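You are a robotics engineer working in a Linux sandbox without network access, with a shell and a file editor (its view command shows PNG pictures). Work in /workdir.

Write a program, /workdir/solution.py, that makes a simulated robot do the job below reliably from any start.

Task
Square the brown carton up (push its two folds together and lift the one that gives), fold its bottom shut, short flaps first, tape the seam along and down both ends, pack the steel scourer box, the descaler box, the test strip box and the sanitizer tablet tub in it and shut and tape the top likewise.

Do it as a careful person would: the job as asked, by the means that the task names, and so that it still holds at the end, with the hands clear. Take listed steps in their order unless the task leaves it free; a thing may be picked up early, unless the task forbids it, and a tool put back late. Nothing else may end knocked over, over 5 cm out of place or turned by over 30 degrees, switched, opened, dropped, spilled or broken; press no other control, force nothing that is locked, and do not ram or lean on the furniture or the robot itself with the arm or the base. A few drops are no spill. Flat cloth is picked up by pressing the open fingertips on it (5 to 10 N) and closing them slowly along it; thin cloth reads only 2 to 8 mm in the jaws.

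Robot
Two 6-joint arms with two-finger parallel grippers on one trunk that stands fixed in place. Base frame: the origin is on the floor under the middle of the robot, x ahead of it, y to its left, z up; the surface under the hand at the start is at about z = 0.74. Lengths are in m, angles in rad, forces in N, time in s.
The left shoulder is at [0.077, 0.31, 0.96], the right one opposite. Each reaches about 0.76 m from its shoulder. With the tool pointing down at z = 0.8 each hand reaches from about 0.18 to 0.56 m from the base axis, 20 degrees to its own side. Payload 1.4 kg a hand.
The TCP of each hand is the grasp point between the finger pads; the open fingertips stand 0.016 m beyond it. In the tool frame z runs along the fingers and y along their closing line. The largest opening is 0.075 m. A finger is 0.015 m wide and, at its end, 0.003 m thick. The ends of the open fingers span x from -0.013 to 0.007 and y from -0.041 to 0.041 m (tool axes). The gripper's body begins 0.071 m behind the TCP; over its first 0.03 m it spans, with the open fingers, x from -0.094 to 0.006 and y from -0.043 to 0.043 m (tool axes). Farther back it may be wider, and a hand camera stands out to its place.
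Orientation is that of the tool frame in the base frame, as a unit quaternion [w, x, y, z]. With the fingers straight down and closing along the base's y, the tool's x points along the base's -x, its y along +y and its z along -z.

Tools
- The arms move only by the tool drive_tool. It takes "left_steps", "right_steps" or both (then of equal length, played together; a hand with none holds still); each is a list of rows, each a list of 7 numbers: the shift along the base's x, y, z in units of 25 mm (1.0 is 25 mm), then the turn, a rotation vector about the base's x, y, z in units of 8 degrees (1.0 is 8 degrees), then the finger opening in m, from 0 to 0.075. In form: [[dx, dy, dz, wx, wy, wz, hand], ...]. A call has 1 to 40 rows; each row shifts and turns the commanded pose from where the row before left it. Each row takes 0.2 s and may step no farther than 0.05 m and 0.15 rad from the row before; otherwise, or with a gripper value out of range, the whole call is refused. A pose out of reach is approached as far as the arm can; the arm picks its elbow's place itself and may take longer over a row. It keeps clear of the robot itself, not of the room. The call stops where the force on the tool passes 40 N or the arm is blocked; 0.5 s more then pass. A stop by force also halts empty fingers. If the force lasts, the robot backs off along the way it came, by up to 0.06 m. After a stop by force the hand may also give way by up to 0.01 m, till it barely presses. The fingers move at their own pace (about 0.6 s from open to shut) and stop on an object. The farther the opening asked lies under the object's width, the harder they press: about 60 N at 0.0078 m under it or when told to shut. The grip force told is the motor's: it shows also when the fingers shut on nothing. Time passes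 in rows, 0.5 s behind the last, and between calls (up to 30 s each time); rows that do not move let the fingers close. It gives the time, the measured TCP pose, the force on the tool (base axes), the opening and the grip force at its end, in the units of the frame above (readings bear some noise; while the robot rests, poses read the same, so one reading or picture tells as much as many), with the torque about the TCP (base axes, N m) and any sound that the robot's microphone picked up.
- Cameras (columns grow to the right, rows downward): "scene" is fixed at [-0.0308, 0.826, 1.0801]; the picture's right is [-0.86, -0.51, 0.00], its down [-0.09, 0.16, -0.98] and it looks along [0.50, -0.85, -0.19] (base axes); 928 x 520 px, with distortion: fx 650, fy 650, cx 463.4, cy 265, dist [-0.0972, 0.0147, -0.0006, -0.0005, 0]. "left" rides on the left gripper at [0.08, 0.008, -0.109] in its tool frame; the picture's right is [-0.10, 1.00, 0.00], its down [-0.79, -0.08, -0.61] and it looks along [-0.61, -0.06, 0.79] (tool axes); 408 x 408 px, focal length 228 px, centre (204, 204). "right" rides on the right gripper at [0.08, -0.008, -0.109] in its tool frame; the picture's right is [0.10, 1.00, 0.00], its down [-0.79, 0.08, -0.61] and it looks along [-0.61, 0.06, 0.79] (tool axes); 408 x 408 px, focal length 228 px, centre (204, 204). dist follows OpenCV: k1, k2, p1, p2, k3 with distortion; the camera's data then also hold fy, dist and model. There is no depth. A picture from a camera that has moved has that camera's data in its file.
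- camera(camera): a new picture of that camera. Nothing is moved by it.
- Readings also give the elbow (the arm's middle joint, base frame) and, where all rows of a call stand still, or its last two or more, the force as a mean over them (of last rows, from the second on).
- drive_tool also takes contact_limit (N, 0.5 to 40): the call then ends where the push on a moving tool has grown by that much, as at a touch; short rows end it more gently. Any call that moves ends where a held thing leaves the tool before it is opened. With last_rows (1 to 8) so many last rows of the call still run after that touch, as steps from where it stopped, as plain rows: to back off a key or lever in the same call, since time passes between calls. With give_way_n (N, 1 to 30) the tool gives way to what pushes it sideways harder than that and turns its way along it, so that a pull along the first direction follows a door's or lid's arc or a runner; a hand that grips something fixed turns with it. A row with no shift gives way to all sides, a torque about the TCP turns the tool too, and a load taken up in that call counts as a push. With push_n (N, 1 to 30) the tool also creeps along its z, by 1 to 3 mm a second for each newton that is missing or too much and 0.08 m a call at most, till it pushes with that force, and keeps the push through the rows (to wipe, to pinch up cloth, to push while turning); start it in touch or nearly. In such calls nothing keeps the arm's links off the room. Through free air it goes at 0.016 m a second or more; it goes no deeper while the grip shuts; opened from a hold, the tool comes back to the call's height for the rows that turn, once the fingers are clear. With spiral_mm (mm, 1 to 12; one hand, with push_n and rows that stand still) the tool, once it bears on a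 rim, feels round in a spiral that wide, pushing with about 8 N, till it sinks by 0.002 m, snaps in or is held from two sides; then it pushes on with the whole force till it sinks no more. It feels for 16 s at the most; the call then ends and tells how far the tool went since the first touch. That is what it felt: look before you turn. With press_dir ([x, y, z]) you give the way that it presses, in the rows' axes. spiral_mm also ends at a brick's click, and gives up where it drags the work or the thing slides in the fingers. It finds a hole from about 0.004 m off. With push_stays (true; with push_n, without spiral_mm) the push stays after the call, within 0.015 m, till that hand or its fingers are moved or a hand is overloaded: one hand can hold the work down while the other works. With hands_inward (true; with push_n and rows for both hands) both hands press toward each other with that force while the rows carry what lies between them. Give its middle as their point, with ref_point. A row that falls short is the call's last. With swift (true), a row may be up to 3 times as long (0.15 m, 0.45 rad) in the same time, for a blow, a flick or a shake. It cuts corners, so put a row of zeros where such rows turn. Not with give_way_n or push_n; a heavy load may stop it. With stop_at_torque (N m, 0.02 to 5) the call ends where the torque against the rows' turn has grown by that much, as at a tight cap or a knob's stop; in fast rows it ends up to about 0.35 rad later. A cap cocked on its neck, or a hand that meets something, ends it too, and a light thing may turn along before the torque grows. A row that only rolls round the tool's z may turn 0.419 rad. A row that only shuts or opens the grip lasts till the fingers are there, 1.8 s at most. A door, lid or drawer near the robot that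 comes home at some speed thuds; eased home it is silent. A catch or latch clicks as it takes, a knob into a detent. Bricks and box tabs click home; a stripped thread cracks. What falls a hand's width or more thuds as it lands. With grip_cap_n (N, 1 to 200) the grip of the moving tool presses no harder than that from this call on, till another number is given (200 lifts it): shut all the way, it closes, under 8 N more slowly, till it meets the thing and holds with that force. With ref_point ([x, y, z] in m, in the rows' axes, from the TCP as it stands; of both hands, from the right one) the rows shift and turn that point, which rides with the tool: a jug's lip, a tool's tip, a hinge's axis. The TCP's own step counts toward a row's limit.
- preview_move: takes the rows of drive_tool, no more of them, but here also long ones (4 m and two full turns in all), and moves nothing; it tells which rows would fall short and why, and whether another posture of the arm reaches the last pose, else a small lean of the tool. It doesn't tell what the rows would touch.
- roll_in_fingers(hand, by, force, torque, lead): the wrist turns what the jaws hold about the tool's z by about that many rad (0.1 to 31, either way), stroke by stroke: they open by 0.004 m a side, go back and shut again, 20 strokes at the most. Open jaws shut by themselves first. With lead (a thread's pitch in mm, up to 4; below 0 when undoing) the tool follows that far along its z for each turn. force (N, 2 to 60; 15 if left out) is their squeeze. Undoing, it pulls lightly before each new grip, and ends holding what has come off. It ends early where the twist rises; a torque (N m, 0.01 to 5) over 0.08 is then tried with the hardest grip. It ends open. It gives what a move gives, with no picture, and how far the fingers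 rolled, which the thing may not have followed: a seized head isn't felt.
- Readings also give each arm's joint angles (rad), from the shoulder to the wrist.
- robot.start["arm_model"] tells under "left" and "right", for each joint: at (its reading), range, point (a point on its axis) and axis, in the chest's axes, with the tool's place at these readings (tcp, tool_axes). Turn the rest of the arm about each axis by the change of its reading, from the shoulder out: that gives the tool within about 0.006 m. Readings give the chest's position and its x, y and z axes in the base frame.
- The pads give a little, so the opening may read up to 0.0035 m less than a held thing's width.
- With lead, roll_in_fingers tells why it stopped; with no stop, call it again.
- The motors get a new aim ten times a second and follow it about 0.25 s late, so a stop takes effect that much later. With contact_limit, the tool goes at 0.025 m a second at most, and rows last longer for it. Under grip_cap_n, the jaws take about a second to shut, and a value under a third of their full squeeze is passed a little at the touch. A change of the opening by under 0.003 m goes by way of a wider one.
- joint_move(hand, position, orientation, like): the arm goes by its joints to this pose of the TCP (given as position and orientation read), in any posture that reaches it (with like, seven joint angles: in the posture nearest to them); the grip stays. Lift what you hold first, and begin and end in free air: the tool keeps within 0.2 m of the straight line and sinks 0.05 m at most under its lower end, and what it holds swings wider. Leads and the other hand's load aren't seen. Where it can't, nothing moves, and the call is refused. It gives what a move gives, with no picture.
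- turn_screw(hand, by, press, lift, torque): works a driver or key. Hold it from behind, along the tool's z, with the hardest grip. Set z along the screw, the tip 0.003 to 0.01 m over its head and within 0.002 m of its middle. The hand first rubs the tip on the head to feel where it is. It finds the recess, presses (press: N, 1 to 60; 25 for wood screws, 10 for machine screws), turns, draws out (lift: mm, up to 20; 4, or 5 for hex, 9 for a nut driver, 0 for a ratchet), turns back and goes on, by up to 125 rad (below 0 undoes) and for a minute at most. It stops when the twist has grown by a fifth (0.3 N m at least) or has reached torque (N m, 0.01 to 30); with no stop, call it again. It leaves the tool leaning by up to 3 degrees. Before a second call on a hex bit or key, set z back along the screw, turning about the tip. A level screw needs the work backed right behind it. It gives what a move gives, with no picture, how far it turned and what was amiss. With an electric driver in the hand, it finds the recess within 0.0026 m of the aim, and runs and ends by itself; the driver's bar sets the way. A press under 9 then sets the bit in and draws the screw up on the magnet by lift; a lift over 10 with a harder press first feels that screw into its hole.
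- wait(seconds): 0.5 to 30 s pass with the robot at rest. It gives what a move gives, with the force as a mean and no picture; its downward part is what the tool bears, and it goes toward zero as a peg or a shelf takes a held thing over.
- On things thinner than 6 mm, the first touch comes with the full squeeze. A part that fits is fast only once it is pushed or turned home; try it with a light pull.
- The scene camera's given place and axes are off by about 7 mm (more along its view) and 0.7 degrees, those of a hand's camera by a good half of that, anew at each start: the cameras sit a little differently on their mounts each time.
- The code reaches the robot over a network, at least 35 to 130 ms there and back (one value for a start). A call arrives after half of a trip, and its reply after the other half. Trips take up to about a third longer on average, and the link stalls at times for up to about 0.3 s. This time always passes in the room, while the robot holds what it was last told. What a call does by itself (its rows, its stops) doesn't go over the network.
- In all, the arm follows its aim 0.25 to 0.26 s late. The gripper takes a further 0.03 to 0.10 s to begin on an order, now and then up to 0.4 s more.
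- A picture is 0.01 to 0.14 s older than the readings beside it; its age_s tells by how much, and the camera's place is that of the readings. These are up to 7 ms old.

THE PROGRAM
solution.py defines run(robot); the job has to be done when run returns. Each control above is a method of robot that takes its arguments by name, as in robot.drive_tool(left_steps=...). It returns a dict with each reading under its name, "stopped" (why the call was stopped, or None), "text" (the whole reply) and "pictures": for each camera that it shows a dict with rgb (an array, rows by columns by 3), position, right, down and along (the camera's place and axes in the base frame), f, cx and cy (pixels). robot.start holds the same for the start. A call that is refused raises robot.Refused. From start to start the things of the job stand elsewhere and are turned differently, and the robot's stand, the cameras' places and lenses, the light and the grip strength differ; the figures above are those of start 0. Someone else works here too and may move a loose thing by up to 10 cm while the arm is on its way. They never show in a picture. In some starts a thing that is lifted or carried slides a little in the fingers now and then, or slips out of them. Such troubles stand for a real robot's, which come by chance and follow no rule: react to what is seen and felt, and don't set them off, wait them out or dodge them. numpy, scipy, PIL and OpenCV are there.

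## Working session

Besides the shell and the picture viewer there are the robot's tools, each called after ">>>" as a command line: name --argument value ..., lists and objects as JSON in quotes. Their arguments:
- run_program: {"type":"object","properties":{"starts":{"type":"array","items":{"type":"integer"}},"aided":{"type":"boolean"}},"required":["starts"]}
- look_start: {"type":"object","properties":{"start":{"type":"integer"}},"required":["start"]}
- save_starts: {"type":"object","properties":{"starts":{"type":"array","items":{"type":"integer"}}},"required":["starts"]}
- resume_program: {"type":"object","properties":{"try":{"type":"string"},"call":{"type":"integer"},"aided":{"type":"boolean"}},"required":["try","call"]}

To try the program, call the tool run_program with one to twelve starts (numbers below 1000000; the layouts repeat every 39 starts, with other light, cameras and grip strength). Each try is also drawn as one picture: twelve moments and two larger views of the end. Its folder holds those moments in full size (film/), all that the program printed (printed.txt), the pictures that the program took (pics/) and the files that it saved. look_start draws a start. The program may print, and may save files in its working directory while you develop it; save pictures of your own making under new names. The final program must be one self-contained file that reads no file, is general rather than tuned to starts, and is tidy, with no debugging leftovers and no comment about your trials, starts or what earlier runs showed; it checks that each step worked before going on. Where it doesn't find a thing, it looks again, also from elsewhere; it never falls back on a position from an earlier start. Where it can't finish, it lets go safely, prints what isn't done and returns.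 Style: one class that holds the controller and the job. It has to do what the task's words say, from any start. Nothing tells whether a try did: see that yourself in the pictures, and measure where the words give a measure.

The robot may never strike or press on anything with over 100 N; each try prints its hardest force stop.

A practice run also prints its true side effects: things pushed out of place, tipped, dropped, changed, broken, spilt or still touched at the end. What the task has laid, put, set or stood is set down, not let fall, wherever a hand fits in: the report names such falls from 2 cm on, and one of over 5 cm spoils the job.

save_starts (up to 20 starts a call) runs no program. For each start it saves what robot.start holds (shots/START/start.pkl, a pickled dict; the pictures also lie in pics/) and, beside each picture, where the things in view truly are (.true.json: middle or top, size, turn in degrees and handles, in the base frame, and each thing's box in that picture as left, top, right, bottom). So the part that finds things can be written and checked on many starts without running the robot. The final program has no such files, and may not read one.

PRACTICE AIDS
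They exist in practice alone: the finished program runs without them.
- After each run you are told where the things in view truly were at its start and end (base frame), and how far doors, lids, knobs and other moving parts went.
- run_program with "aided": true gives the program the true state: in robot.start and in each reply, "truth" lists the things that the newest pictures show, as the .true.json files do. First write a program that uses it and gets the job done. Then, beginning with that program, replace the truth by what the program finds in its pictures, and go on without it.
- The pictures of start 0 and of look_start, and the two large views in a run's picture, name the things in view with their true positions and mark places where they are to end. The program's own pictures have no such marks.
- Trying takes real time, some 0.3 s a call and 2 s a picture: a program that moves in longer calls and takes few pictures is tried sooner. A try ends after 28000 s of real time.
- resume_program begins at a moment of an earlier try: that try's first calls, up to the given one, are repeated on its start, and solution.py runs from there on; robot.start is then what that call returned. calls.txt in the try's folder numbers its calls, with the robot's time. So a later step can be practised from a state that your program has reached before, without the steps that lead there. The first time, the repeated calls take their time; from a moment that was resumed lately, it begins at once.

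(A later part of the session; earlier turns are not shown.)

```bash
cd /workdir; cat src/c_see.py
```

```text
    # ------------------------------------------------------------------ cameras and calibration

    def look(self, hand):
        """A picture of a hand's camera, with its colours balanced on the grey gripper."""
        view = dict(self.robot.camera(camera=hand)['pictures'][hand], hand=hand, joints=self.read_joints(hand), open=self.opening[hand] == OPEN)
        p, R, _ = forward(hand, view['joints'])
        view['mount'] = R.T @ (view['position'] - p), R.T @ np.c_[view['right'], view['down'], view['along']]
        view['other arm'] = self.balls(other(hand), self.read_joints(other(hand))[None], [self.opening[other(hand)]])
        return self.placed(view)

    def placed(self, view):
        """The view with the camera's place in the room, and with a mask of what the robot itself hides."""
        grey = np.median(view['rgb'][310:400, 120:290], (0, 1)) + 1
        rgb = view['rgb'] / (grey / grey[1]) ** 0.6
        view['chroma'] = rgb @ np.exp(2j * np.pi / 3 * np.arange(3)) / (rgb.mean(2) + 25)
        view['eye'] = position, axes = self.eye(view)
        hand = np.int32(HAND_OUTLINE if view['hand'] == 'right' else HAND_OUTLINE * [-1, 1] + [407, 0])
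        hidden = cv2.fillPoly(np.zeros(view['rgb'].shape[:2], np.uint8), [hand if view['open'] else cv2.convexHull(hand)], 1)
        (_, right, _), (front, left, top) = PLATFORM[0, [0, 7]]
        x, y, _ = np.moveaxis(on_plane(view, np.dstack(np.indices(hidden.shape)[::-1]), top), 2, 0)
        hidden[(x < front + 0.01) & (y > right) & (y < left)] = 1
        (centres,), radii, _ = view['other arm']
        for pixel, radius, depth in zip(project(view, centres), radii, (centres - position) @ axes[:, 2]):
            if depth > 0.1:
                cv2.circle(hidden, np.int32(pixel).tolist(), int(view['f'] * radius / depth), 1, -1)
        view['hidden'] = cv2.dilate(hidden, np.ones((9, 9), np.uint8))
        return view

    def look_at(self, target, **angles):
        """Bring cameras to about this distance, dip, swing and roll, with the target in the free part of their pictures."""
        def plan(*x):
            return {hand: [dict(p=target, R=pointing(self.outward(hand, target), *lean) @ ry(rad(15)), w=OPEN, spare=0.04,
                                at=CAMERA + distance * ry(rad(-15))[:, 2])] for hand, (distance, *lean) in zip(angles, np.reshape(x, (-1, 4)))}

        paths = self.planned(plan, np.ravel([*angles.values()]), [0.04, 10, 12, 25] * len(angles))
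        self.travel(**{hand: path[0] for hand, path in paths.items()})
        return [self.look(hand) for hand in angles]

    def mounted(self, view, errors):
        place, axes = view['mount']
        return place + axes @ errors[9:12], axes @ turn(errors[12:15])

    def eye(self, view, errors=None):
        errors = self.errors[view['hand']] if errors is None else errors
        p, R = self.place(view['hand'], view['joints'], errors=errors)
        place, axes = self.mounted(view, errors)
        return p + R @ place, R @ axes

    def sight_flat(self, view, flat):
        """The camera's pose as the flat carton's outline gives it, if the carton lies at `flat`, with the weight of that."""
        position, axes = view['eye']
        pieces = flat_carton(*flat)

        def scene(x):
            return pieces, [(position + x[:3], turn(x[3:]) @ axes)]

        x, spread, in_view, matched = fit_outline([view], 'card', scene, np.zeros(6), np.repeat([0.012, 0.05], 3), (14, 8, 4, 3))
        if matched < max(35, 0.6 * in_view):
            return None
        spread = spread / 2 + np.diag(np.repeat([0.0007, 0.002], 3) ** 2)
        return view, flat, scene(x)[1][0], np.linalg.cholesky(np.linalg.inv(spread)).T

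    def adjust(self, sightings, fingertips, flat):
        """Fit both arms' errors and the flat carton's pose to all sightings of it and of the fingertips."""
        leeway = np.r_[np.tile(np.r_[[0.012] * 3, [0.04] * 3, [0.03] * 3, 0.004, 0.004, 0.006, [0.007] * 3], 2), 0.1, 0.1, 0.3]
        prior = np.r_[np.zeros(30), flat]

        def misfit(x):
            errors, parts = dict(zip(SIDE, x[:30].reshape(2, 15))), []
            for view, then, (position, axes), weight in sightings:
                back = rz(then[2] - x[32])
                p, R = self.eye(view, errors[view['hand']])
                p = back @ (p - [x[30], x[31], 0]) + [then[0], then[1], 0]
                parts.append(weight @ np.r_[p - position, turn_vector(back @ R @ axes.T)])
            for view, pixels in fingertips:
                points = TIP_POINTS * [1, -SIDE[view['hand']], 1]
                parts.append((project(view, points, self.mounted(view, errors[view['hand']])) - pixels).ravel() / 0.8)
            for hand, joints in self.first_joints.items():
                parts.append((self.place(hand, joints, errors=errors[hand])[0] - forward(hand, joints)[0]) / [0.004, 0.004, 0.003])
            return np.concatenate([*parts, (x - prior) / leeway])

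        fit = least_squares(misfit, np.r_[self.errors['left'], self.errors['right'], flat], x_scale=leeway, loss='soft_l1', f_scale=2)
        self.errors = dict(zip(SIDE, fit.x[:30].reshape(2, 15)))
        return fit.x[30:], np.linalg.norm(fit.fun[:6 * len(sightings)].reshape(-1, 6), axis=1)

    def calibrate(self, views, flat):
        """Find the arms' errors from these views of the flat carton, and tell where it lies."""
        fingertips = [(view, pixels) for view in views if (pixels := find_fingertips(view)) is not None]
        guesses = [search([view], 'card', flat_carton, flat, 0.06, 0.01, flat[2] + rad(np.arange(-12, 13, 4)))[1] for view in views]
        for _ in range(2):
            sightings = [sighting for sighting in map(self.sight_flat, views, guesses) if sighting]
            while True:
                if min(sum(view['hand'] == hand for view, *_ in sightings) for hand in SIDE) < 3:
                    raise Failed('the flat carton cannot be made out')
                flat, misfits = self.adjust(sightings, fingertips, flat)
                if misfits.max() < 9:
                    break
                del sightings[misfits.argmax()]
            views, guesses = [self.placed(view) for view in views], [flat] * len(views)
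        return flat

    # ------------------------------------------------------------------ finding things

    def survey(self):
        """Calibrate both arms on the flat carton, and find the table's edge, the leaflet, the gun and the items."""
        self.obstacles['unseen'] = [block([0.5, 0, TABLE], [1, 2, 0.12])]
        self.park(*SIDE)
        flat, views = WORK_SPOT, []
        for hand, angles in SURVEY.items():
            for angle in angles:
                views += self.look_at(np.r_[flat[:2], TABLE], **{hand: angle})
                if len(views) in (1, len(angles)):
                    _, flat = search(views, 'card', flat_carton, WORK_SPOT + 0.04, 0.24, 0.02, rad(np.arange(-135, -35, 6)))
            if hand == 'right':
                self.park(hand)
        x, y, yaw = self.calibrate(views, flat)
        self.note_carton(x=x, y=y, yaw=yaw, roll=-np.pi / 2, corner=rad(2), bottom=np.zeros(4), top=np.zeros(4))
        self.make_out_table(views)
        self.find_gun(np.array([x + 0.05, y - 0.27, 0]), views[:len(SURVEY['right'])])
        self.find_items(ITEMS, views)
        self.park('left')
        del self.obstacles['unseen']

    def make_out_table(self, views):
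        """Find where the floor shows in front of the table, and the white leaflet behind the carton."""
        grid = np.stack(np.meshgrid(np.arange(0.15, 0.55, 0.005), np.arange(-0.35, 0.1, 0.01), [TABLE], indexing='ij'), -1)[:, :, 0]
        ending = np.zeros(len(grid) - 3)
        for view in views:
            pixels, shown = in_sight(view, grid)
            floor = sample(tint(view, 'floor'), pixels) > 0.6
            ending += (floor[:-3] & ~floor[3:] & shown[:-3] & shown[3:]).sum(1)
            card = view['rgb'][(tint(view, 'card') > 0.6) & (view['hidden'] == 0)]
            view['paper'] = np.clip((view['rgb'].min(2) / np.median(card.mean(1)) - 1.2) / 0.35, 0, 1.2) if len(card) else 0.0 * view['hidden']
        self.edge = grid[ending.argmax() + 2, 0, 0] if ending.max() > 20 else PLATFORM[..., 0].max()
        _, guess = search(views, 'paper', leaflet, np.array([0.68, self.carton['y']]), 0.15, 0.015, rad(np.arange(-115, -64, 5)))
        self.obstacles['leaflet'] = leaflet(*fit_shape(views, 'paper', leaflet, guess, (0.02, 0.02, 0.1))[0])

    def make_out_gun(self, views, near):
        """Note the gun if these views show it about there; tells whether they do."""
        _, guess = search(views, 'gun', gun_reds, near, 0.14, 0.01, near[2] + rad(np.arange(-36, 37, 6)))
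        pose, matched, share = fit_shape(views, 'gun', gun_reds, guess, (0.02, 0.02, 0.2))
        found = matched >= 40 and share > 0.5 and any(in_sight(view, gun_reds(*pose)[1])[1].mean() > 0.3 for view in views)
        if found:
            self.note_gun(pose)
        return found

    def find_gun(self, near, views=()):
        """Find the gun about there, from more and more places if need be."""
        if views and self.make_out_gun(views, near):
            return
        for aside, angle in (((0, 0), (0.36, 65, 0, -70)), ((0, 0), (0.36, 65, 0, 70)), ((0.12, -0.05), (0.42, 50, 0, 0)), ((-0.08, 0.15), (0.4, 70, 0, 0))):
            with contextlib.suppress(Failed):
                views = self.look_at(np.r_[near[:2] + aside, TABLE], right=angle)
                if self.make_out_gun(views, near) or self.make_out_gun(views, search(views, 'gun', gun_reds, near, 0.3, 0.015, rad(np.arange(0, 360, 9)))[1]):
                    return
        raise Failed('the tape gun cannot be found')

    def make_out_item(self, views, name, beyond=0):
        """Note the item where these views show it best, if that is `beyond` its noted place; tells whether they show it."""
        length, width, height = ITEMS[name]
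        noted, finds = self.items.get(name), []
        lying = [((length, width, height), 1)] + [((length, height, width), 0.7)] * (length > width and noted is not None and not beyond)
        for view in views:
            for p, pixel in patches(view, name):
                moved = np.linalg.norm((p - noted[0])[:2]) if noted else np.inf
                if gaps(p[None], gun_slabs(*self.gun)) < 0.03 or beyond and moved > 0.15:
                    continue
                for size, trust in lying:
                    shape = functools.partial(item_pieces, size)
                    _, guess = search([view], name, shape, p, 0.03, 0.005, rad(np.arange(0, 180 if length > width else 1, 15)))
                    pose, matched, share = fit_shape([view], name, shape, guess, (0.02, 0.02, 0.3), np.array([5, 3, 2]) * max(1, 0.001 / pixel), sway=1)
                    corners, = shape(*pose)
                    whole = np.mean(in_sight(view, corners)[1] | (corners[:, 0] < PLATFORM[..., 0].max() + 0.025))
                    if matched >= 8 and share > 0.65 and whole > (0.45 if moved < 0.04 else 0.8):
                        finds.append((trust * whole * share ** 2 / pixel / (1 + (moved > 0.15)), pose, size))
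        if finds:
            _, (x, y, yaw), size = max(finds, key=lambda find: find[0])
            if not beyond or np.linalg.norm(noted[0][:2] - [x, y]) > beyond:
                self.note_item(name, np.array([x, y, TABLE]), yaw, size)
        return bool(finds)

    def find_items(self, names, views=()):
        """Find these items, from more and more places if need be."""
        missing = [name for name in names if not self.make_out_item(views, name)]
        beside = self.carton_axes()[0][1] + 0.28
        noted = [(*self.items[name][0][:2], (0.34, 55, 0, 0), [name]) for name in missing if name in self.items]
        for x, y, angle, sought in ((0.54, beside, (0.36, 60, 0, -70), names), (0.28, beside, (0.33, 75, -10, 0), names), *noted,
                                    (0.45, beside + 0.1, (0.42, 65, 0, 40), names), (0.45, beside - 0.3, (0.42, 60, 0, 0), names)):
            hand = 'left' if y > beside - 0.2 else 'right'
            if set(missing) & set(sought):
                with contextlib.suppress(Failed):
                    self.park(other(hand))
                    views = self.look_at(np.array([x, y, TABLE]), **{hand: angle})
                    seen = [name for name in self.unpacked if self.make_out_item(views, name, beyond=0.02 * (name not in missing))]
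                    missing = [name for name in missing if name not in seen]
        if missing:
            raise Failed(f'the {missing[0]} cannot be found')

    def make_out_carton(self, views, otherwise):
        """Note the carton's pose and folds as these views show them; tells whether they do.

        `otherwise` holds the ways in which it may differ from what is believed of it.
        """
        fits, limp = [], self.squared and self.carton['bottom'][1] < rad(45)
        for changes in ({}, *otherwise, *[dict(corner=rad(angle)) for angle in (65, 78, 102) if limp]):
            state = {**self.carton, **changes}
            for start in (state, search_carton(views, state)):
                fitted, score, _ = fit_carton(views, start, (16, 8, 4))
                fits.append((score - 200 * bool(changes), fitted))
        state, _, share = fit_carton(views, max(fits, key=lambda fit: fit[0])[1], (8, 5, 3), sway=1)
        self.info = 0, round(share, 2)
        if share < 0.6:
            return False
        self.note_carton(**state)
        return True

    def foldings(self, long, short):
        """The ways in which the long and the short upper flaps may stand at these angles."""
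        return [{upper_end(self.carton): rad(angles)} for angles in itertools.product(long, short, long, short)]

    def find_carton(self, *otherwise):
        """Look at the carton with each free hand, and at what else shows."""
        hands, views = [hand for hand in SIDE if not len(self.held[hand])], []
        for angles in CARTON_VIEWS:
            with contextlib.suppress(Failed):
                views += self.look_at(self.model().mean((0, 1)), **{hand: angles[hand] for hand in hands})
                if self.make_out_carton(views, otherwise):
                    for name in self.unpacked:
                        self.make_out_item(views, name, beyond=0.03)
                    return views
        raise Failed('the carton cannot be made out')

    def find_tape(self):
        """Look at the shut carton; tells which places of its seam are taped, from right to left. Without tape the flaps stand ajar."""
        views = self.find_carton(*self.foldings([52, 90], [90]))
        top, way = self.seam()
        taped = shows_tape(views, top + np.outer(np.linspace(-0.095, 0.095, 11), way), np.cross(UP, way))
        self.note_carton(**{upper_end(self.carton): pairs(90 if taped.sum() > 2 else 52, 90)})
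        return taped

    def find_packed(self):
        """Look into the carton from above, and strike off the items that are in it."""
        middle, u, v = self.carton_axes()
        view, = self.look_at(np.r_[middle[:2], TABLE + 0.03], right=INSIDE_VIEW)
        for name in self.unpacked[:]:
            if any((np.abs((p - middle) @ np.c_[u, v]) < [END, FLANK]).all() for p, _ in patches(view, name)):
                self.unpacked.remove(name)
                self.obstacles.pop(name, None)
```

```bash
cd /workdir; cat src/z_dev.py; awk '/== 8/,0' runs/071_start0/log.txt | cut -c1-200 | head -60
```

```text
import pickle, os, sys, traceback, time
np.set_printoptions(precision=4, suppress=True, linewidth=200)
LOG = open('log.txt', 'a', buffering=1) if not globals().get('OFFLINE') else open(os.devnull, 'w')
def mm(v): return np.round(np.asarray(v) * 1e3).astype(int).tolist()
def dg(v): return np.round(np.degrees(v)).astype(int).tolist()
class Spy:
    def __init__(s, r, n): s.r = r; s.n = n; s.start = r.start; s.Refused = r.Refused; s.last = []; s.t = 0
    def __getattr__(s, k):
        def f(**kw):
            o = getattr(s.r, k)(**kw); s.n += 1; s.t = o.get('t', s.t)
            if k == 'camera': s.last.append(o)
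            else:
                s.last = []
                extra = [l for l in o['text'].split('\n') if not l.startswith(('left_', 'right_', 't:', 'chest', 'stops so far', 'stopped in', 'left joints', 'right joints'))]
                extra = [l for l in extra if 'heard' not in l or re.sub(r'heard|rip|snap|at|[^a-z]', '', l)]
                if extra or o['stopped']: print('  >>', s.n, o['stopped'] or '', *extra, file=LOG)
            return o
        return f
def caller(k=2):
    f = sys._getframe(k)
    while f.f_code.co_name in ('follow', 'persist', 'look_at', '<listcomp>', 'approach', 'look', 'planned', 'choose', 'f'): f = f.f_back
    return f.f_code.co_name
class Dev(CartonJob):
    dry = False; trust = True; hover = False
    def grips(s, h): return s.dry or CartonJob.grips(s, h)
    def note(s, *a): print('  ', s.robot.n, *[mm(x) if isinstance(x, np.ndarray) else x for x in a], file=LOG)
    def ck(s, name):
        d = {k: v for k, v in s.__dict__.items() if k not in ('robot', 'lacks')}
        if not s.dry: pickle.dump((s.robot.n, d), open(f'ck_{name}.pkl', 'wb'))
        print('CK', name, s.robot.n, 't=%.0f' % s.robot.t, file=LOG)
    def things(s): return {t['name'].replace('brown carton', 'bc'): t for o in s.robot.last for t in o.get('truth', [])}
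    def snap(s, *cams):
        for c in cams: s.robot.camera(camera=c)
        return s.things()
    def look(s, hand):
        if s.dry: return dict(hand=hand)
        v = CartonJob.look(s, hand); T = {t['name'].replace('brown carton', 'bc'): t for t in s.robot.last[-1].get('truth', [])}
        d = {k: x for k, x in v.items() if k not in ('chroma', 'hidden', 'rgb')}
        pickle.dump(dict(d, png=cv2.imencode('.png', v['rgb'])[1], truth=T, carton=dict(s.carton), errors=s.errors, gunpose=s.gun, items=dict(s.items), grasp=s.grasp, tag=caller(), n=s.robot.n), open('view_%04d.pkl' % s.robot.n, 'wb')); return v
    def st(s, tag, *hands, at=(0, 0, 0)):
        for h in hands:
            p, R = s.pose(h, at); p1, R1 = s.aimed(h, at)
            s.note(tag, h[0], p, 'e', p - p1, dg(turn_vector(R @ R1.T)), 'F', s.reply[h + '_wrist_force'], 'w', s.reply[h + '_width'])
    def follow(s, paths, first=0, last=None, step=0.015):
        CartonJob.follow(s, paths, first, last, step)
        if not s.dry: s.note(caller(), first, last, *[x for h, p in paths.items() for at in [p[first:last][-1].get('at', (0, 0, 0))] for x in (h[0], s.pose(h, at)[0] - s.aimed(h, at)[0])])
    def push(s, paths, first=0, last=None, **k):
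        n = s.robot.n; ok = CartonJob.push(s, paths, first, last, **k)
        if not s.dry: s.note('push', ok, s.robot.n - n, 'calls', *[x for h, p in paths.items() for to in [p[first:last][-1]] for x in (h[0], s.pose(h, to['at'])[0] - to['p'], np.round(s.wrench[h][:3], 1).tolist())])
        return ok
    def approach(s, paths):
        CartonJob.approach(s, paths)
        if s.hover and not s.dry: s.look('left')
    def choose(s, plan, usual, *a, **k):
        t = time.time(); x, worst = CartonJob.choose(s, plan, usual, *a, **k); name = getattr(plan, 'func', plan).__qualname__.split('.')[1]
        s.worst = getattr(s, 'worst', {}); why = s.why(plan(*x), k.get('but', a[1] if len(a) > 1 else ())) if worst > .6 else ''
        if name != 'plan_carry': s.worst[name] = max(s.worst.get(name, (0, '')), (worst, why)) if name != 'plan_squaring' else (worst, why + ' %d' % (s.__dict__.setdefault('nsq', []).append(1) or len(s.nsq)))
        if name not in ('travel', 'plan_carry', 'look_at', 'hold_flaps', 'back_carton') or worst > .7 and name != 'plan_carry' or worst < .9 and name == 'plan_carry': s.note('plan', name, *(['%.3g' % v for v in x] if name != 'travel' else []), '| %.2f %.1fs' % (worst, time.time() - t), why)
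        return x, worst
    def why(s, paths, but):
        s.shortfalls(paths, s.slabs(*but))
        out = [(l.max(), f'{k if isinstance(k, str) else k[0][0] + " " + k[1]} {[int(i) for i in np.unravel_index(l.argmax(), l.shape)]}') for k, l in s.lacks.items() if l.size]
        return '; '.join('%s %.1f' % (n, v) for v, n in sorted(out)[::-1][:2])
    def attempt(s, step, *a):
        def logged(*a):
            try: step(*a)
            except Failed as e: s.note('FAILED', step.__name__, e, [(f.name, f.lineno) for f in traceback.extract_tb(e.__traceback__)][1:]); print(s.robot.n, step.__name__, end=' '); raise
        return CartonJob.attempt(s, logged, *a)
    def true_carton(s, T):
        c = dict(s.carton); p = None
        for a, b in (('bc left wall', 'bc right wall'), ('bc', 'bc back wall')):
            if a in T and b in T: p = (np.array(T[a]['centre']) + T[b]['centre']) / 2
        if p is None or 'bc' not in T: return None
        yaw = rad(T['bc']['yaw']); c.update(x=p[0], y=p[1], yaw=yaw + np.pi * np.round((c['yaw'] - yaw) / np.pi), z=p[2])
        for n in ('left', 'right'):
            if f'bc {n} wall' in T: c['corner'] = rad(T[f'bc {n} wall']['now'])
        for end in ('bottom', 'top'):
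            f = lambda *ns: [T[f'bc {n} {end} flap']['now'] for n in ns if f'bc {n} {end} flap' in T]
            c[end] = pairs(*[np.mean(f(*ns) or [np.degrees(c[end][k])]) for k, ns in enumerate((('front', 'back'), ('left', 'right')))])
        return c
    def make_out_carton(s, views, otherwise):
        if s.dry: return True
        t = time.process_time(); was = dict(s.carton); ok = CartonJob.make_out_carton(s, views, otherwise); t = time.process_time() - t; got = dict(s.carton); s.carton = was
        T = s.snap('scene') if s.robot.last and 'truth' in s.robot.last[-1] else {}; c = s.true_carton(T); s.carton = got
        end = upper_end(s.carton); s.note('carton', ok, int(s.info[0]), float(s.info[1]), '%.1fs' % t, 'at', mm([got['x'], got['y']]), dg([got['yaw'], got['roll'], got['corner']]), dg(got[end]), 'moved', mm([got['x'] - was['x'], got['y'] - was['y']]), dg(got['yaw'] - was['yaw']))
        if c:
            z = c.pop('z'); pickle.dump((T, c, [otherwise]), open('true_%04d.pkl' % s.robot.n, 'wb'))
            s.note('   true: err', mm([got['x'] - c['x'], got['y'] - c['y']]), dg([got['yaw'] - c['yaw'], got['corner'] - c['corner']]), 'z', mm(z - carton_model(**c)[::3].mean((0, 1))[2]), {n[3:].replace(' flap', '').replace('bottom', 'b'): round(t['now']) for n, t in sorted(T.items()) if t.get('now', 0) > 3 and n not in ('bc back wall', 'bc right wall')})
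            if not s.trust:
                c['roll'] = min([was['roll']] + [o['roll'] for o in otherwise if 'roll' in o], key=lambda r: abs(z - carton_model(**dict(c, roll=r))[::3].mean((0, 1))[2]))
                s.note_carton(**c); return True
        return ok
    def find_tape(s):
        t = CartonJob.find_tape(s); s.note('tape', ''.join('#' if x else '.' for x in t)); return t
    def find_packed(s):
        if s.dry: m, u, v = s.carton_axes(); s.look_at(np.r_[m[:2], TABLE + 0.03], right=INSIDE_VIEW); s.unpacked.pop(0); return
        CartonJob.find_packed(s); m, u, v = s.carton_axes()
        s.note('inside: unpacked', [n[:4] for n in s.unpacked], *[x for n, t in s.things().items() if n in ITEMS and n not in s.unpacked for x in (n[:4], (t['centre'] - m) @ np.c_[u, v], mm(t['centre'][2] - TABLE), t['tilt'])])
    def make_out_gun(s, views, near):
        if s.dry: return True
        ok = CartonJob.make_out_gun(s, views, near); t = s.things().get('red tape gun')
        s.note('gun', ok, caller(3), *([s.gun[:2], dg(s.gun[2]), 'moved', s.gun[:2] - near[:2]] if ok else []), *(['err', s.gun[:2] - t['centre'][:2], dg(s.gun[2] - rad(t['yaw'])), 'tilt', t['tilt']] if ok and t else []))
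        return ok
    def make_out_item(s, views, name, **k):
        if s.dry: return True
        was = s.items.get(name); ok = CartonJob.make_out_item(s, views, name, **k); t = s.things().get(name)
        if ok and s.items[name] is not was or caller() == 'carry_item':
            p, yaw, size = s.items[name]
            s.note('item', name[:8], ok, caller(), p[:2], dg(yaw), 'SIDE' * (size != ITEMS[name]), *(['moved', (p - was[0])[:2]] if was else []), *(['err', p[:2] - t['centre'][:2], round((np.degrees(yaw) - t['yaw'] + 90) % 180 - 90)] if t else []))
        return ok
    def move(s, *a, **k):
        n = s.rips; CartonJob.move(s, *a, **k); c = caller()
        if c in ('tape_seam', 'tape_end') and not s.dry and isinstance(k.get('right'), dict):
            to = k['right']; top, way = s.seam(); ax = np.c_[way, np.cross(UP, way), UP]
            s.note(c, (to['p'] - top) @ ax, 'e', (s.pose('right', to['at'])[0] - to['p']) @ ax, 'l', (s.pose('left', TIP)[0] - s.aimed('left', TIP)[0]) @ ax, 'w', s.reply['right_width'], 'rips', s.rips - n)
        if s.dry and c in ('tape_seam', 'tape_end'): s.rips += 1
    def chain(s, first=0, last=None):
        for k, (name, step, *a) in list(enumerate(s.stages()))[first:last]:
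            s.stage = name; print('==', k, name, file=LOG); step(*a); s.ck(k + 1)
def which(j):
    p = j.robot.start['right_position']
    return min(range(39), key=lambda k: np.abs(np.subtract(pickle.load(open(f'/workdir/shots/{k}/start.pkl', 'rb'))['right_position'], p)).sum())
def Rx(d): return rx(rad(d))
def Ry(d): return ry(rad(d))
def Rz(d): return rz(rad(d))
def A(*x): return np.array(x, float)
def run(robot):
    n = 0; d = None
    if RESUME: n, d = pickle.load(open('/workdir/runs/%s/ck_%s.pkl' % RESUME, 'rb'))
    j = Dev(Spy(robot, n))
    if d: j.__dict__.update(d); j.reply = robot.start if 'left_position' in robot.start else j.reply
    try: script(j); print('done', j.robot.n)
    except Exception as e: print(traceback.format_exc(), file=LOG); print('END', j.robot.n, getattr(j, 'stage', ''), repr(e))
== 8 folding its top shut
   349 plan fold_short_flaps 28 -1.81 4.59 71.2 -0.695 -1.37 33.7 -32 0.528 70.7 -16.6 -13.7 | 0.03 0.5s 
   351 fold_short_flaps 1 8 l [5, -4, 4] r [0, 0, -1]
   353 fold_short_flaps 8 None l [2, -3, -4] r [3, -1, -1]
   357 carton True 0 0.88 0.8s at [404, -198] [-73, -360, 88] [-1, 90, 1, 90] moved [0, 0] 0
   357    true: err [2, 5] [1, 0] z -1 {'back b': 90, 'front b': 90, 'left b': 90, 'left top': 90, 'left wall': 88, 'right b': 90, 'right top': 84}
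   357 plan fold_long_flaps -0.0274 17.6 -33.2 16.1 45.4 -19.8 -23.3 43.6 -59.4 -4.9 45.3 -30.4 -22.9 | 0.07 0.8s 
   359 fold_long_flaps 1 2 l [2, 1, -8] r [-5, -2, -5]
  >> 373 stopped in row 1 (left hand): the arm was blocked (hand on something outside); the commanded pose is now the measured one
   375 FAILED fold_long_flaps a move was stopped (stopped in row 1 (left hand): the arm was blocked (hand on something outside); the commanded pose is now the measured one) [('fold_long_flaps', 1349),
   384 carton True 0 0.85 1.7s at [414, -194] [-74, -360, 89] [6, 90, 25, 90] moved [10, 4] -1
   384    true: err [2, 6] [0, 0] z -1 {'back b': 90, 'back top': 5, 'front b': 90, 'front top': 25, 'left b': 90, 'left top': 90, 'left wall': 89, 'right top': 84}
   384 plan fold_long_flaps -0.0271 13.5 -33.3 17.4 40.5 -23.4 -18.3 48.1 -56.4 -0.301 43.2 -30.5 -19 | 0.08 1.0s 
   386 fold_long_flaps 1 2 l [-2, 0, -1] r [-4, -1, -4]
   395 push True 8 calls l [35, 21, -3] [-0.0, -0.0, -4.7] r [-4, -3, -5] [0.0, 0.0, -3.5]
   397 fold_long_flaps 10 None l [2, -1, 2] r [0, 0, -3]
   401 carton True 0 0.8 1.5s at [374, -209] [-68, -360, 89] [7, 90, 52, 90] moved [-40, -15] 6
   401    true: err [2, 5] [1, 0] z -1 {'back b': 90, 'back top': 5, 'front b': 90, 'front top': 51, 'left b': 90, 'left top': 90, 'left wall': 89, 'right b': 90, 'right top': 86}
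   401 plan fold_long_flaps -0.0218 29.1 -34.2 1.11 47.6 -21.3 -26.5 43.9 -59.4 -5.42 46.5 -30.3 -23.2 | 0.02 0.7s 
   403 fold_long_flaps 1 2 l [-3, 2, -4] r [-6, -1, -6]
   420 push True 14 calls l [40, 30, -8] [-0.1, -0.0, -9.0]
   422 fold_long_flaps 10 None l [3, -1, 2] r [1, 0, -2]
   426 carton True 0 0.84 1.6s at [348, -218] [-66, -360, 89] [8, 90, 54, 90] moved [-26, -8] 3
   426    true: err [2, 5] [0, 0] z -1 {'back b': 90, 'back top': 7, 'front b': 90, 'front top': 53, 'left b': 90, 'left top': 90, 'left wall': 89, 'right b': 90, 'right top': 87}
   426 plan carry_carton 29.4 23 30.8 -45 15 35 -45 0 | 0.07 0.3s 
   428 carry_carton 1 2 l [1, 6, -3] r [-2, 1, 0]
   429 carry_carton 2 4 l [1, 4, 3] r [0, -3, -3]
   430 carry_carton 4 9 l [-2, 3, -1] r [-3, -2, -7]
   431 carry_carton 9 12 l [-1, 1, -6] r [-1, -1, -1]
   432 carry_carton 12 None l [1, -1, -2] r [0, -1, -2]
   436 carton True 0 0.85 0.3s at [400, -202] [-75, -360, 89] [8, 90, 54, 90] moved [0, -2] 0
   436    true: err [1, 6] [0, 0] z -1 {'back b': 90, 'back top': 7, 'front b': 90, 'front top': 53, 'left b': 90, 'left top': 90, 'left wall': 89, 'right b': 90, 'right top': 87}
   436 plan fold_long_flaps -0.0296 16 -33.3 18 45.9 -19.5 -21.6 45.1 -56.5 -5.13 45.8 -30.1 -25.7 | 0.06 0.9s 
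   438 fold_long_flaps 1 2 l [-3, 1, -4] r [-3, -1, -5]
  >> 454 stopped in row 4 (left hand): the arm was blocked; the commanded pose is now the measured one
   456 FAILED fold_long_flaps a move was stopped (stopped in row 4 (left hand): the arm was blocked; the commanded pose is now the measured one) [('fold_long_flaps', 1349), ('push', 1905), ('push', 68
   465 carton True 0 0.86 1.9s at [400, -203] [-75, -360, 89] [21, 90, 54, 90] moved [0, -1] 0
   465    true: err [2, 5] [0, 0] z -1 {'back b': 90, 'back top': 21, 'front b': 90, 'front top': 53, 'left b': 90, 'left top': 90, 'left wall': 89, 'right b': 90, 'right top': 87}
   465 plan fold_long_flaps -0.0317 16.8 -33.1 18.7 42.5 -24.8 -12.6 45.6 -55.7 -4.18 43.1 -28.9 -26.6 | 0.05 0.9s 
   467 fold_long_flaps 1 2 l [-2, 0, -2] r [-2, -1, -3]
   483 push True 14 calls l [34, 13, -8] [-0.1, -0.0, -9.4]
   485 fold_long_flaps 10 None l [1, 0, 1] r [1, 0, -1]
   489 carton True 0 0.82 2.0s at [371, -211] [-72, -360, 89] [21, 90, 53, 90] moved [-29, -8] 2
   489    true: err [2, 5] [1, 0] z -1 {'back b': 90, 'back top': 21, 'front b': 90, 'front top': 53, 'left b': 90, 'left top': 90, 'left wall': 89, 'right b': 90, 'right top': 87}
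   489 plan fold_long_flaps -0.0249 25.7 -36.6 22.9 45.3 -25.6 -19.3 44.9 -53.9 -8.91 44.6 -29.1 -27.3 | 0.04 1.0s 
   491 fold_long_flaps 1 2 l [-2, 0, -2] r [-3, -1, -3]
  >> 506 stopped in row 3 (left hand): the arm was blocked (hand on something outside); the commanded pose is now the measured one
   508 FAILED fold_long_flaps a move was stopped (stopped in row 3 (left hand): the arm was blocked (hand on something outside); the commanded pose is now the measured one) [('fold_long_flaps', 1349),
   517 carton True 0 0.85 2.0s at [371, -211] [-72, -360, 89] [21, 90, 54, 90] moved [0, 0] 0
   517    true: err [3, 5] [1, 0] z -1 {'back b': 90, 'back top': 21, 'front b': 90, 'front top': 53, 'left b': 90, 'left top': 90, 'left wall': 89, 'right b': 90, 'right top': 87}
Traceback (most recent call last):
  File "solution.py", line 1989, in run
    try: script(j); print('done', j.robot.n)
         ~~~~~~^^^
  File "solution.py", line 1992, in script
    def script(j): j.chain()
                   ~~~~~~~^^
  File "solution.py", line 1976, in chain
    s.stage = name; print('==', k, name, file=LOG); step(*a); s.ck(k + 1)
                                                    ~~~~^^^^
```

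```bash
cd /workdir; for d in runs/066_* runs/070_* runs/071_*; do if grep -q '== 8' $d/log.txt; then echo $d; awk '/== 8/,/== 9/' $d/log.txt | grep -E 'true:|push|>>|plan fold_long' | head -5 | sed -e "s/'[a-z]* b': [0-9]*,//g" | cut -c1-150; fi; done; echo; for d in runs/070_* runs/071_*; do echo -n "${d:5} "; awk '/== 4/,/== 5/' $d/log.txt | grep -E 'push|>>' | head -2 | cut -c1-110 | tr '\n' ' '; echo; done
```

```text
runs/066_start29
   351    true: err [1, 5] [0, -1] z -1 {  'left top': 83, 'left wall': 88,  'right top': 84}
   351 plan fold_long_flaps -0.025 18.2 -33.6 19.4 46 -20.5 -12.4 44.8 -61.4 2.48 46.8 -28.3 -26.2 | 0.06 1.1s 
   370 push True 15 calls l [-10, 6, -4] [-0.0, -0.0, -5.2] r [-16, -4, -5] [0.1, 0.0, -6.7]
   376    true: err [2, 5] [0, -2] z -1 { 'back top': 53,  'front top': 52,  'left top': 88, 'left wall': 90,  'right top': 88}
runs/070_start13
   361    true: err [1, 0] [1, 0] z -1 {   'left top': 85, 'left wall': 88,  'right top': 84}
   361 plan fold_long_flaps -0.023 23.9 -34.7 15.2 45.6 -23.8 -19.8 44.3 -60 -1.98 45.3 -29.9 -24.6 | 0.04 1.0s 
   378 push True 13 calls l [6, 6, -8] [-0.1, -0.0, -6.4] r [-10, -2, -3] [0.0, 0.0, -3.6]
   384    true: err [-1, 1] [1, 0] z -1 { 'back top': 52,  'front top': 50,  'left top': 88, 'left wall': 89, 'right top': 88}
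runs/070_start19
   375    true: err [2, -4] [0, 0] z -1 {  'left top': 83, 'left wall': 88,  'right top': 84}
   375 plan fold_long_flaps -0.0224 24.3 -33.5 8.43 46.9 -21.5 -23.5 44.5 -60.1 -1.47 46.4 -31.1 -20.7 | 0.03 1.5s 
   392 push True 13 calls l [-2, 11, -5] [-0.0, -0.0, -5.3] r [-1, 1, 0] [0.1, 0.0, -6.0]
   398    true: err [3, -3] [0, 0] z -1 {'back top': 52,  'front top': 48,  'left top': 87, 'left wall': 90, 'right top': 88}
runs/070_start25
   542    true: err [2, 3] [0, 0] z -1 {   'left top': 84, 'left wall': 90,  'right top': 84}
   542 plan fold_long_flaps -0.0228 22.9 -32.4 5.53 45.3 -20.3 -22.7 43.6 -60.1 -4.8 45.3 -30.4 -24.3 | 0.03 0.9s 
   556 push True 10 calls l [8, 10, -5] [-0.1, -0.0, -6.7] r [-8, -5, -4] [0.0, 0.0, -5.3]
   562    true: err [2, 3] [-1, 0] z -1 { 'back top': 52,  'front top': 52,  'left top': 88, 'left wall': 90, 'right top': 88}
runs/070_start32
   380    true: err [-1, 5] [-1, 0] z -1 {  'left top': 85, 'left wall': 88,  'right top': 84}
   380 plan fold_long_flaps -0.0224 24.9 -31.6 -0.114 47.2 -20.2 -28.5 43.8 -60.3 -5.1 46.2 -31.3 -25.5 | 0.03 1.6s 
   398 push True 14 calls l [-3, 9, -8] [-0.0, -0.0, -5.2] r [-3, -3, -1] [0.0, 0.0, -4.1]
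   404    true: err [-1, 5] [-1, 0] z -1 {'back top': 52,  'front top': 49,  'left top': 88, 'left wall': 89, 'right top': 88}
runs/070_start37
   394    true: err [0, -4] [-1, 0] z -1 {  'left top': 84, 'left wall': 88,  'right top': 84}
   394 plan fold_long_flaps -0.0224 22.7 -32.4 6.86 48.2 -19.9 -22.7 45 -58.3 -2.44 47.6 -30.3 -20.4 | 0.04 1.6s 
   411 push True 13 calls l [0, 7, -6] [-0.1, -0.0, -5.9] r [-19, -3, -7] [0.0, 0.0, -4.5]
   417    true: err [1, -4] [-1, 0] z -1 {'back top': 52,  'front top': 52,  'left top': 88, 'left wall': 89, 'right top': 88}
runs/070_start5
   453    true: err [0, -3] [0, 0] z -1 {  'left top': 83, 'left wall': 88,  'right top': 84}
   453 plan fold_long_flaps -0.0288 18 -33.8 20.4 43.4 -26.4 -6.27 44.7 -60 -0.844 43.3 -27.4 -31.6 | 0.08 1.2s 
  >> 472 stopped in row 4 (left hand): the arm was blocked (hand on something outside); the commanded pose is now the measured one
   474 FAILED fold_long_flaps a move was stopped (stopped in row 4 (left hand): the arm was blocked (hand on something outside); the commanded pose is
   483    true: err [-1, -3] [-1, 0] z -1 {'back top': 21, 'front top': 42,  'left top': 87, 'left wall': 90,  'right top': 86}
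runs/071_start0
   357    true: err [2, 5] [1, 0] z -1 {   'left top': 90, 'left wall': 88,  'right top': 84}
   357 plan fold_long_flaps -0.0274 17.6 -33.2 16.1 45.4 -19.8 -23.3 43.6 -59.4 -4.9 45.3 -30.4 -22.9 | 0.07 0.8s 
  >> 373 stopped in row 1 (left hand): the arm was blocked (hand on something outside); the commanded pose is now the measured one
   375 FAILED fold_long_flaps a move was stopped (stopped in row 1 (left hand): the arm was blocked (hand on something outside); the commanded pose is
   384    true: err [2, 6] [0, 0] z -1 { 'back top': 5,  'front top': 25,  'left top': 90, 'left wall': 89, 'right top': 84}
runs/071_start17
   392    true: err [3, -6] [0, 0] z -1 {   'left top': 91, 'left wall': 88,  'right top': 84}
   392 plan fold_long_flaps -0.0311 17.8 -33.2 18.8 43.9 -24.1 -14.8 44.9 -56.6 -4.66 44.4 -30.7 -19.4 | 0.07 0.8s 
   410 push True 14 calls l [-5, 4, -7] [-0.0, -0.0, -5.1] r [-9, -1, -4] [0.0, 0.0, -4.2]
   416    true: err [3, -4] [1, -1] z -1 { 'back top': 53,  'front top': 52,  'left top': 91, 'left wall': 89, 'right top': 88}
runs/071_start34
   356    true: err [2, 0] [0, 0] z -1 {  'left top': 90, 'left wall': 88,  'right top': 84}
   366    true: err [2, 0] [0, 0] z -1 {  'left top': 90, 'left wall': 88, 'right top': 84}
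   366 plan fold_long_flaps -0.0235 28.6 -38 24.2 44.8 -22.7 -19.6 45.9 -56.9 -1.13 44.5 -32.3 -15.7 | 0.04 0.7s 
   388 push True 18 calls l [31, 32, -26] [-0.1, -0.0, -8.6] r [-14, -7, -5] [0.0, 0.0, -4.0]
   394    true: err [3, 1] [0, 0] z -1 {'back top': 8,  'front top': 51,  'left top': 89, 'left wall': 89, 'right top': 86}
runs/071_start5
   452    true: err [-2, -2] [-1, 0] z -1 {   'left top': 92, 'left wall': 88,  'right top': 84}
   452 plan fold_long_flaps -0.0266 18.2 -33.7 19.3 43.5 -26.1 -10.9 46.1 -56.4 -4.17 44.3 -28.8 -27.8 | 0.05 1.0s 
  >> 472 stopped in row 3 (left hand): the arm was blocked (hand on something outside); the commanded pose is now the measured one
   474 FAILED fold_long_flaps a move was stopped (stopped in row 3 (left hand): the arm was blocked (hand on something outside); the commanded pose is
   483    true: err [-1, -2] [0, 0] z -1 { 'back top': 7, 'front top': 34,  'left top': 91, 'left wall': 89, 'right top': 84}
runs/071_start8
   373    true: err [2, 1] [1, 0] z -1 {   'left top': 91, 'left wall': 89,  'right top': 84}
   373 plan fold_long_flaps -0.0263 20.9 -33.4 15.6 45.8 -24.6 -17.1 45.3 -55.3 -6.2 45.9 -29.1 -25.8 | 0.06 0.8s 
   391 push True 14 calls l [7, 7, -5] [-0.1, -0.0, -6.6] r [-8, -2, -3] [0.0, 0.0, -4.9]
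   397    true: err [3, 2] [0, 0] z -1 { 'back top': 52,  'front top': 51,  'left top': 91, 'left wall': 89, 'right top': 88}
runs/071_start9
   409    true: err [0, 0] [0, 0] z -1 {  'left top': 90, 'left wall': 88,  'right top': 84}
   409 plan fold_long_flaps -0.0225 20.4 -32.4 10.2 47.6 -21 -22.3 45.1 -54.3 -7.89 47.3 -30.2 -22.9 | 0.04 0.8s 
  >> 427 stopped in row 3 (left hand): the arm was blocked (hand on something outside); the commanded pose is now the measured one
   429 FAILED fold_long_flaps a move was stopped (stopped in row 3 (left hand): the arm was blocked (hand on something outside); the commanded pose is
   438    true: err [1, 1] [-1, 0] z -1 {'back top': 9,  'front top': 32,  'left top': 90, 'left wall': 89, 'right top': 84}

070_start0    99 push True 9 calls l [-5, 3, -2] [-0.0, -0.0, -5.1] r [-4, 1, 0] [0.0, 0.0, -4.7] 
070_start1 
070_start13    106 push True 10 calls l [2, -1, 0] [-0.0, -0.0, -3.5] r [-3, -1, -2] [0.1, 0.0, -6.3] 
070_start16    102 push True 10 calls l [-2, 3, -2] [-0.0, -0.0, -4.8] r [-3, 1, -1] [0.0, 0.0, -5.0] 
070_start19    102 push True 10 calls l [-2, 2, 0] [-0.0, -0.0, -3.6] r [0, 1, 2] [0.0, 0.0, -5.4] 
070_start25    104 push True 10 calls l [5, 2, 5] [-0.0, -0.0, -3.9] r [-4, 1, -2] [0.1, 0.0, -6.2] 
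070_start3 
070_start30 
070_start32    122 push True 11 calls l [-7, 5, -5] [-0.1, -0.0, -6.8] r [-3, 0, 0] [0.0, 0.0, -4.5] 
070_start37    113 push True 10 calls l [2, -1, 4] [-0.0, -0.0, -3.5] r [1, 3, 0] [0.0, 0.0, -5.4] 
070_start5    126 push True 12 calls l [1, 10, -8] [-0.0, -0.0, -3.5] r [-4, -2, -3] [0.0, 0.0, -3.5]    158 push True 12 calls l [6, 1, 0] [-0.1, -0.0, -6.6] r [-3, -3, -2] [0.0, 0.0, -4.6] 
070_start8    103 push True 10 calls l [-3, 3, -5] [-0.1, -0.0, -6.7] r [-5, 2, -1] [0.0, 0.0, -5.0] 
071_start0    101 push True 11 calls l [0, 2, -1] [-0.0, -0.0, -3.6] r [-4, 1, -3] [0.1, 0.0, -6.2] 
071_start1 
071_start14    109 push True 11 calls l [-3, 4, -6] [-0.1, -0.0, -8.8] r [-2, 2, 2] [0.0, 0.0, -4.2] 
071_start16    102 push True 10 calls l [-2, 2, -3] [-0.0, -0.0, -4.4] r [0, 0, -2] [0.1, 0.0, -6.1] 
071_start17    104 push True 11 calls l [-2, 0, -4] [-0.1, -0.0, -6.8] r [-1, -5, 0] [0.0, 0.0, -4.8] 
071_start22    191 push True 11 calls l [-4, 2, -4] [-0.0, -0.0, -5.5] r [0, 1, 0] [0.0, 0.0, -5.3] 
071_start3    104 push True 8 calls l [8, 3, -4] [-0.1, -0.0, -7.0] r [-8, 1, -1] [0.0, 0.0, -4.7] 
071_start30    136 push True 11 calls l [2, 0, 0] [-0.0, -0.0, -3.5] r [-3, 1, -2] [0.1, 0.0, -6.8] 
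071_start34    101 push True 9 calls l [-1, 4, -3] [-0.0, -0.0, -4.7] r [0, -1, 0] [0.1, 0.0, -5.5] 
071_start5    111 push True 12 calls l [3, 10, -7] [-0.0, -0.0, -3.5] r [-3, -2, -4] [0.0, 0.0, -3.5]    141 push True 10 calls l [2, 1, 0] [-0.0, -0.0, -5.5] r [2, 0, 4] [0.0, 0.0, -3.5] 
071_start8    100 push True 11 calls l [-1, 3, -4] [-0.1, -0.0, -6.0] r [-6, -1, -2] [0.0, 0.0, -5.4] 
071_start9    101 push True 10 calls l [2, 1, 3] [-0.0, -0.0, -4.1] r [-2, -1, -2] [0.1, 0.0, -6.2] 
```

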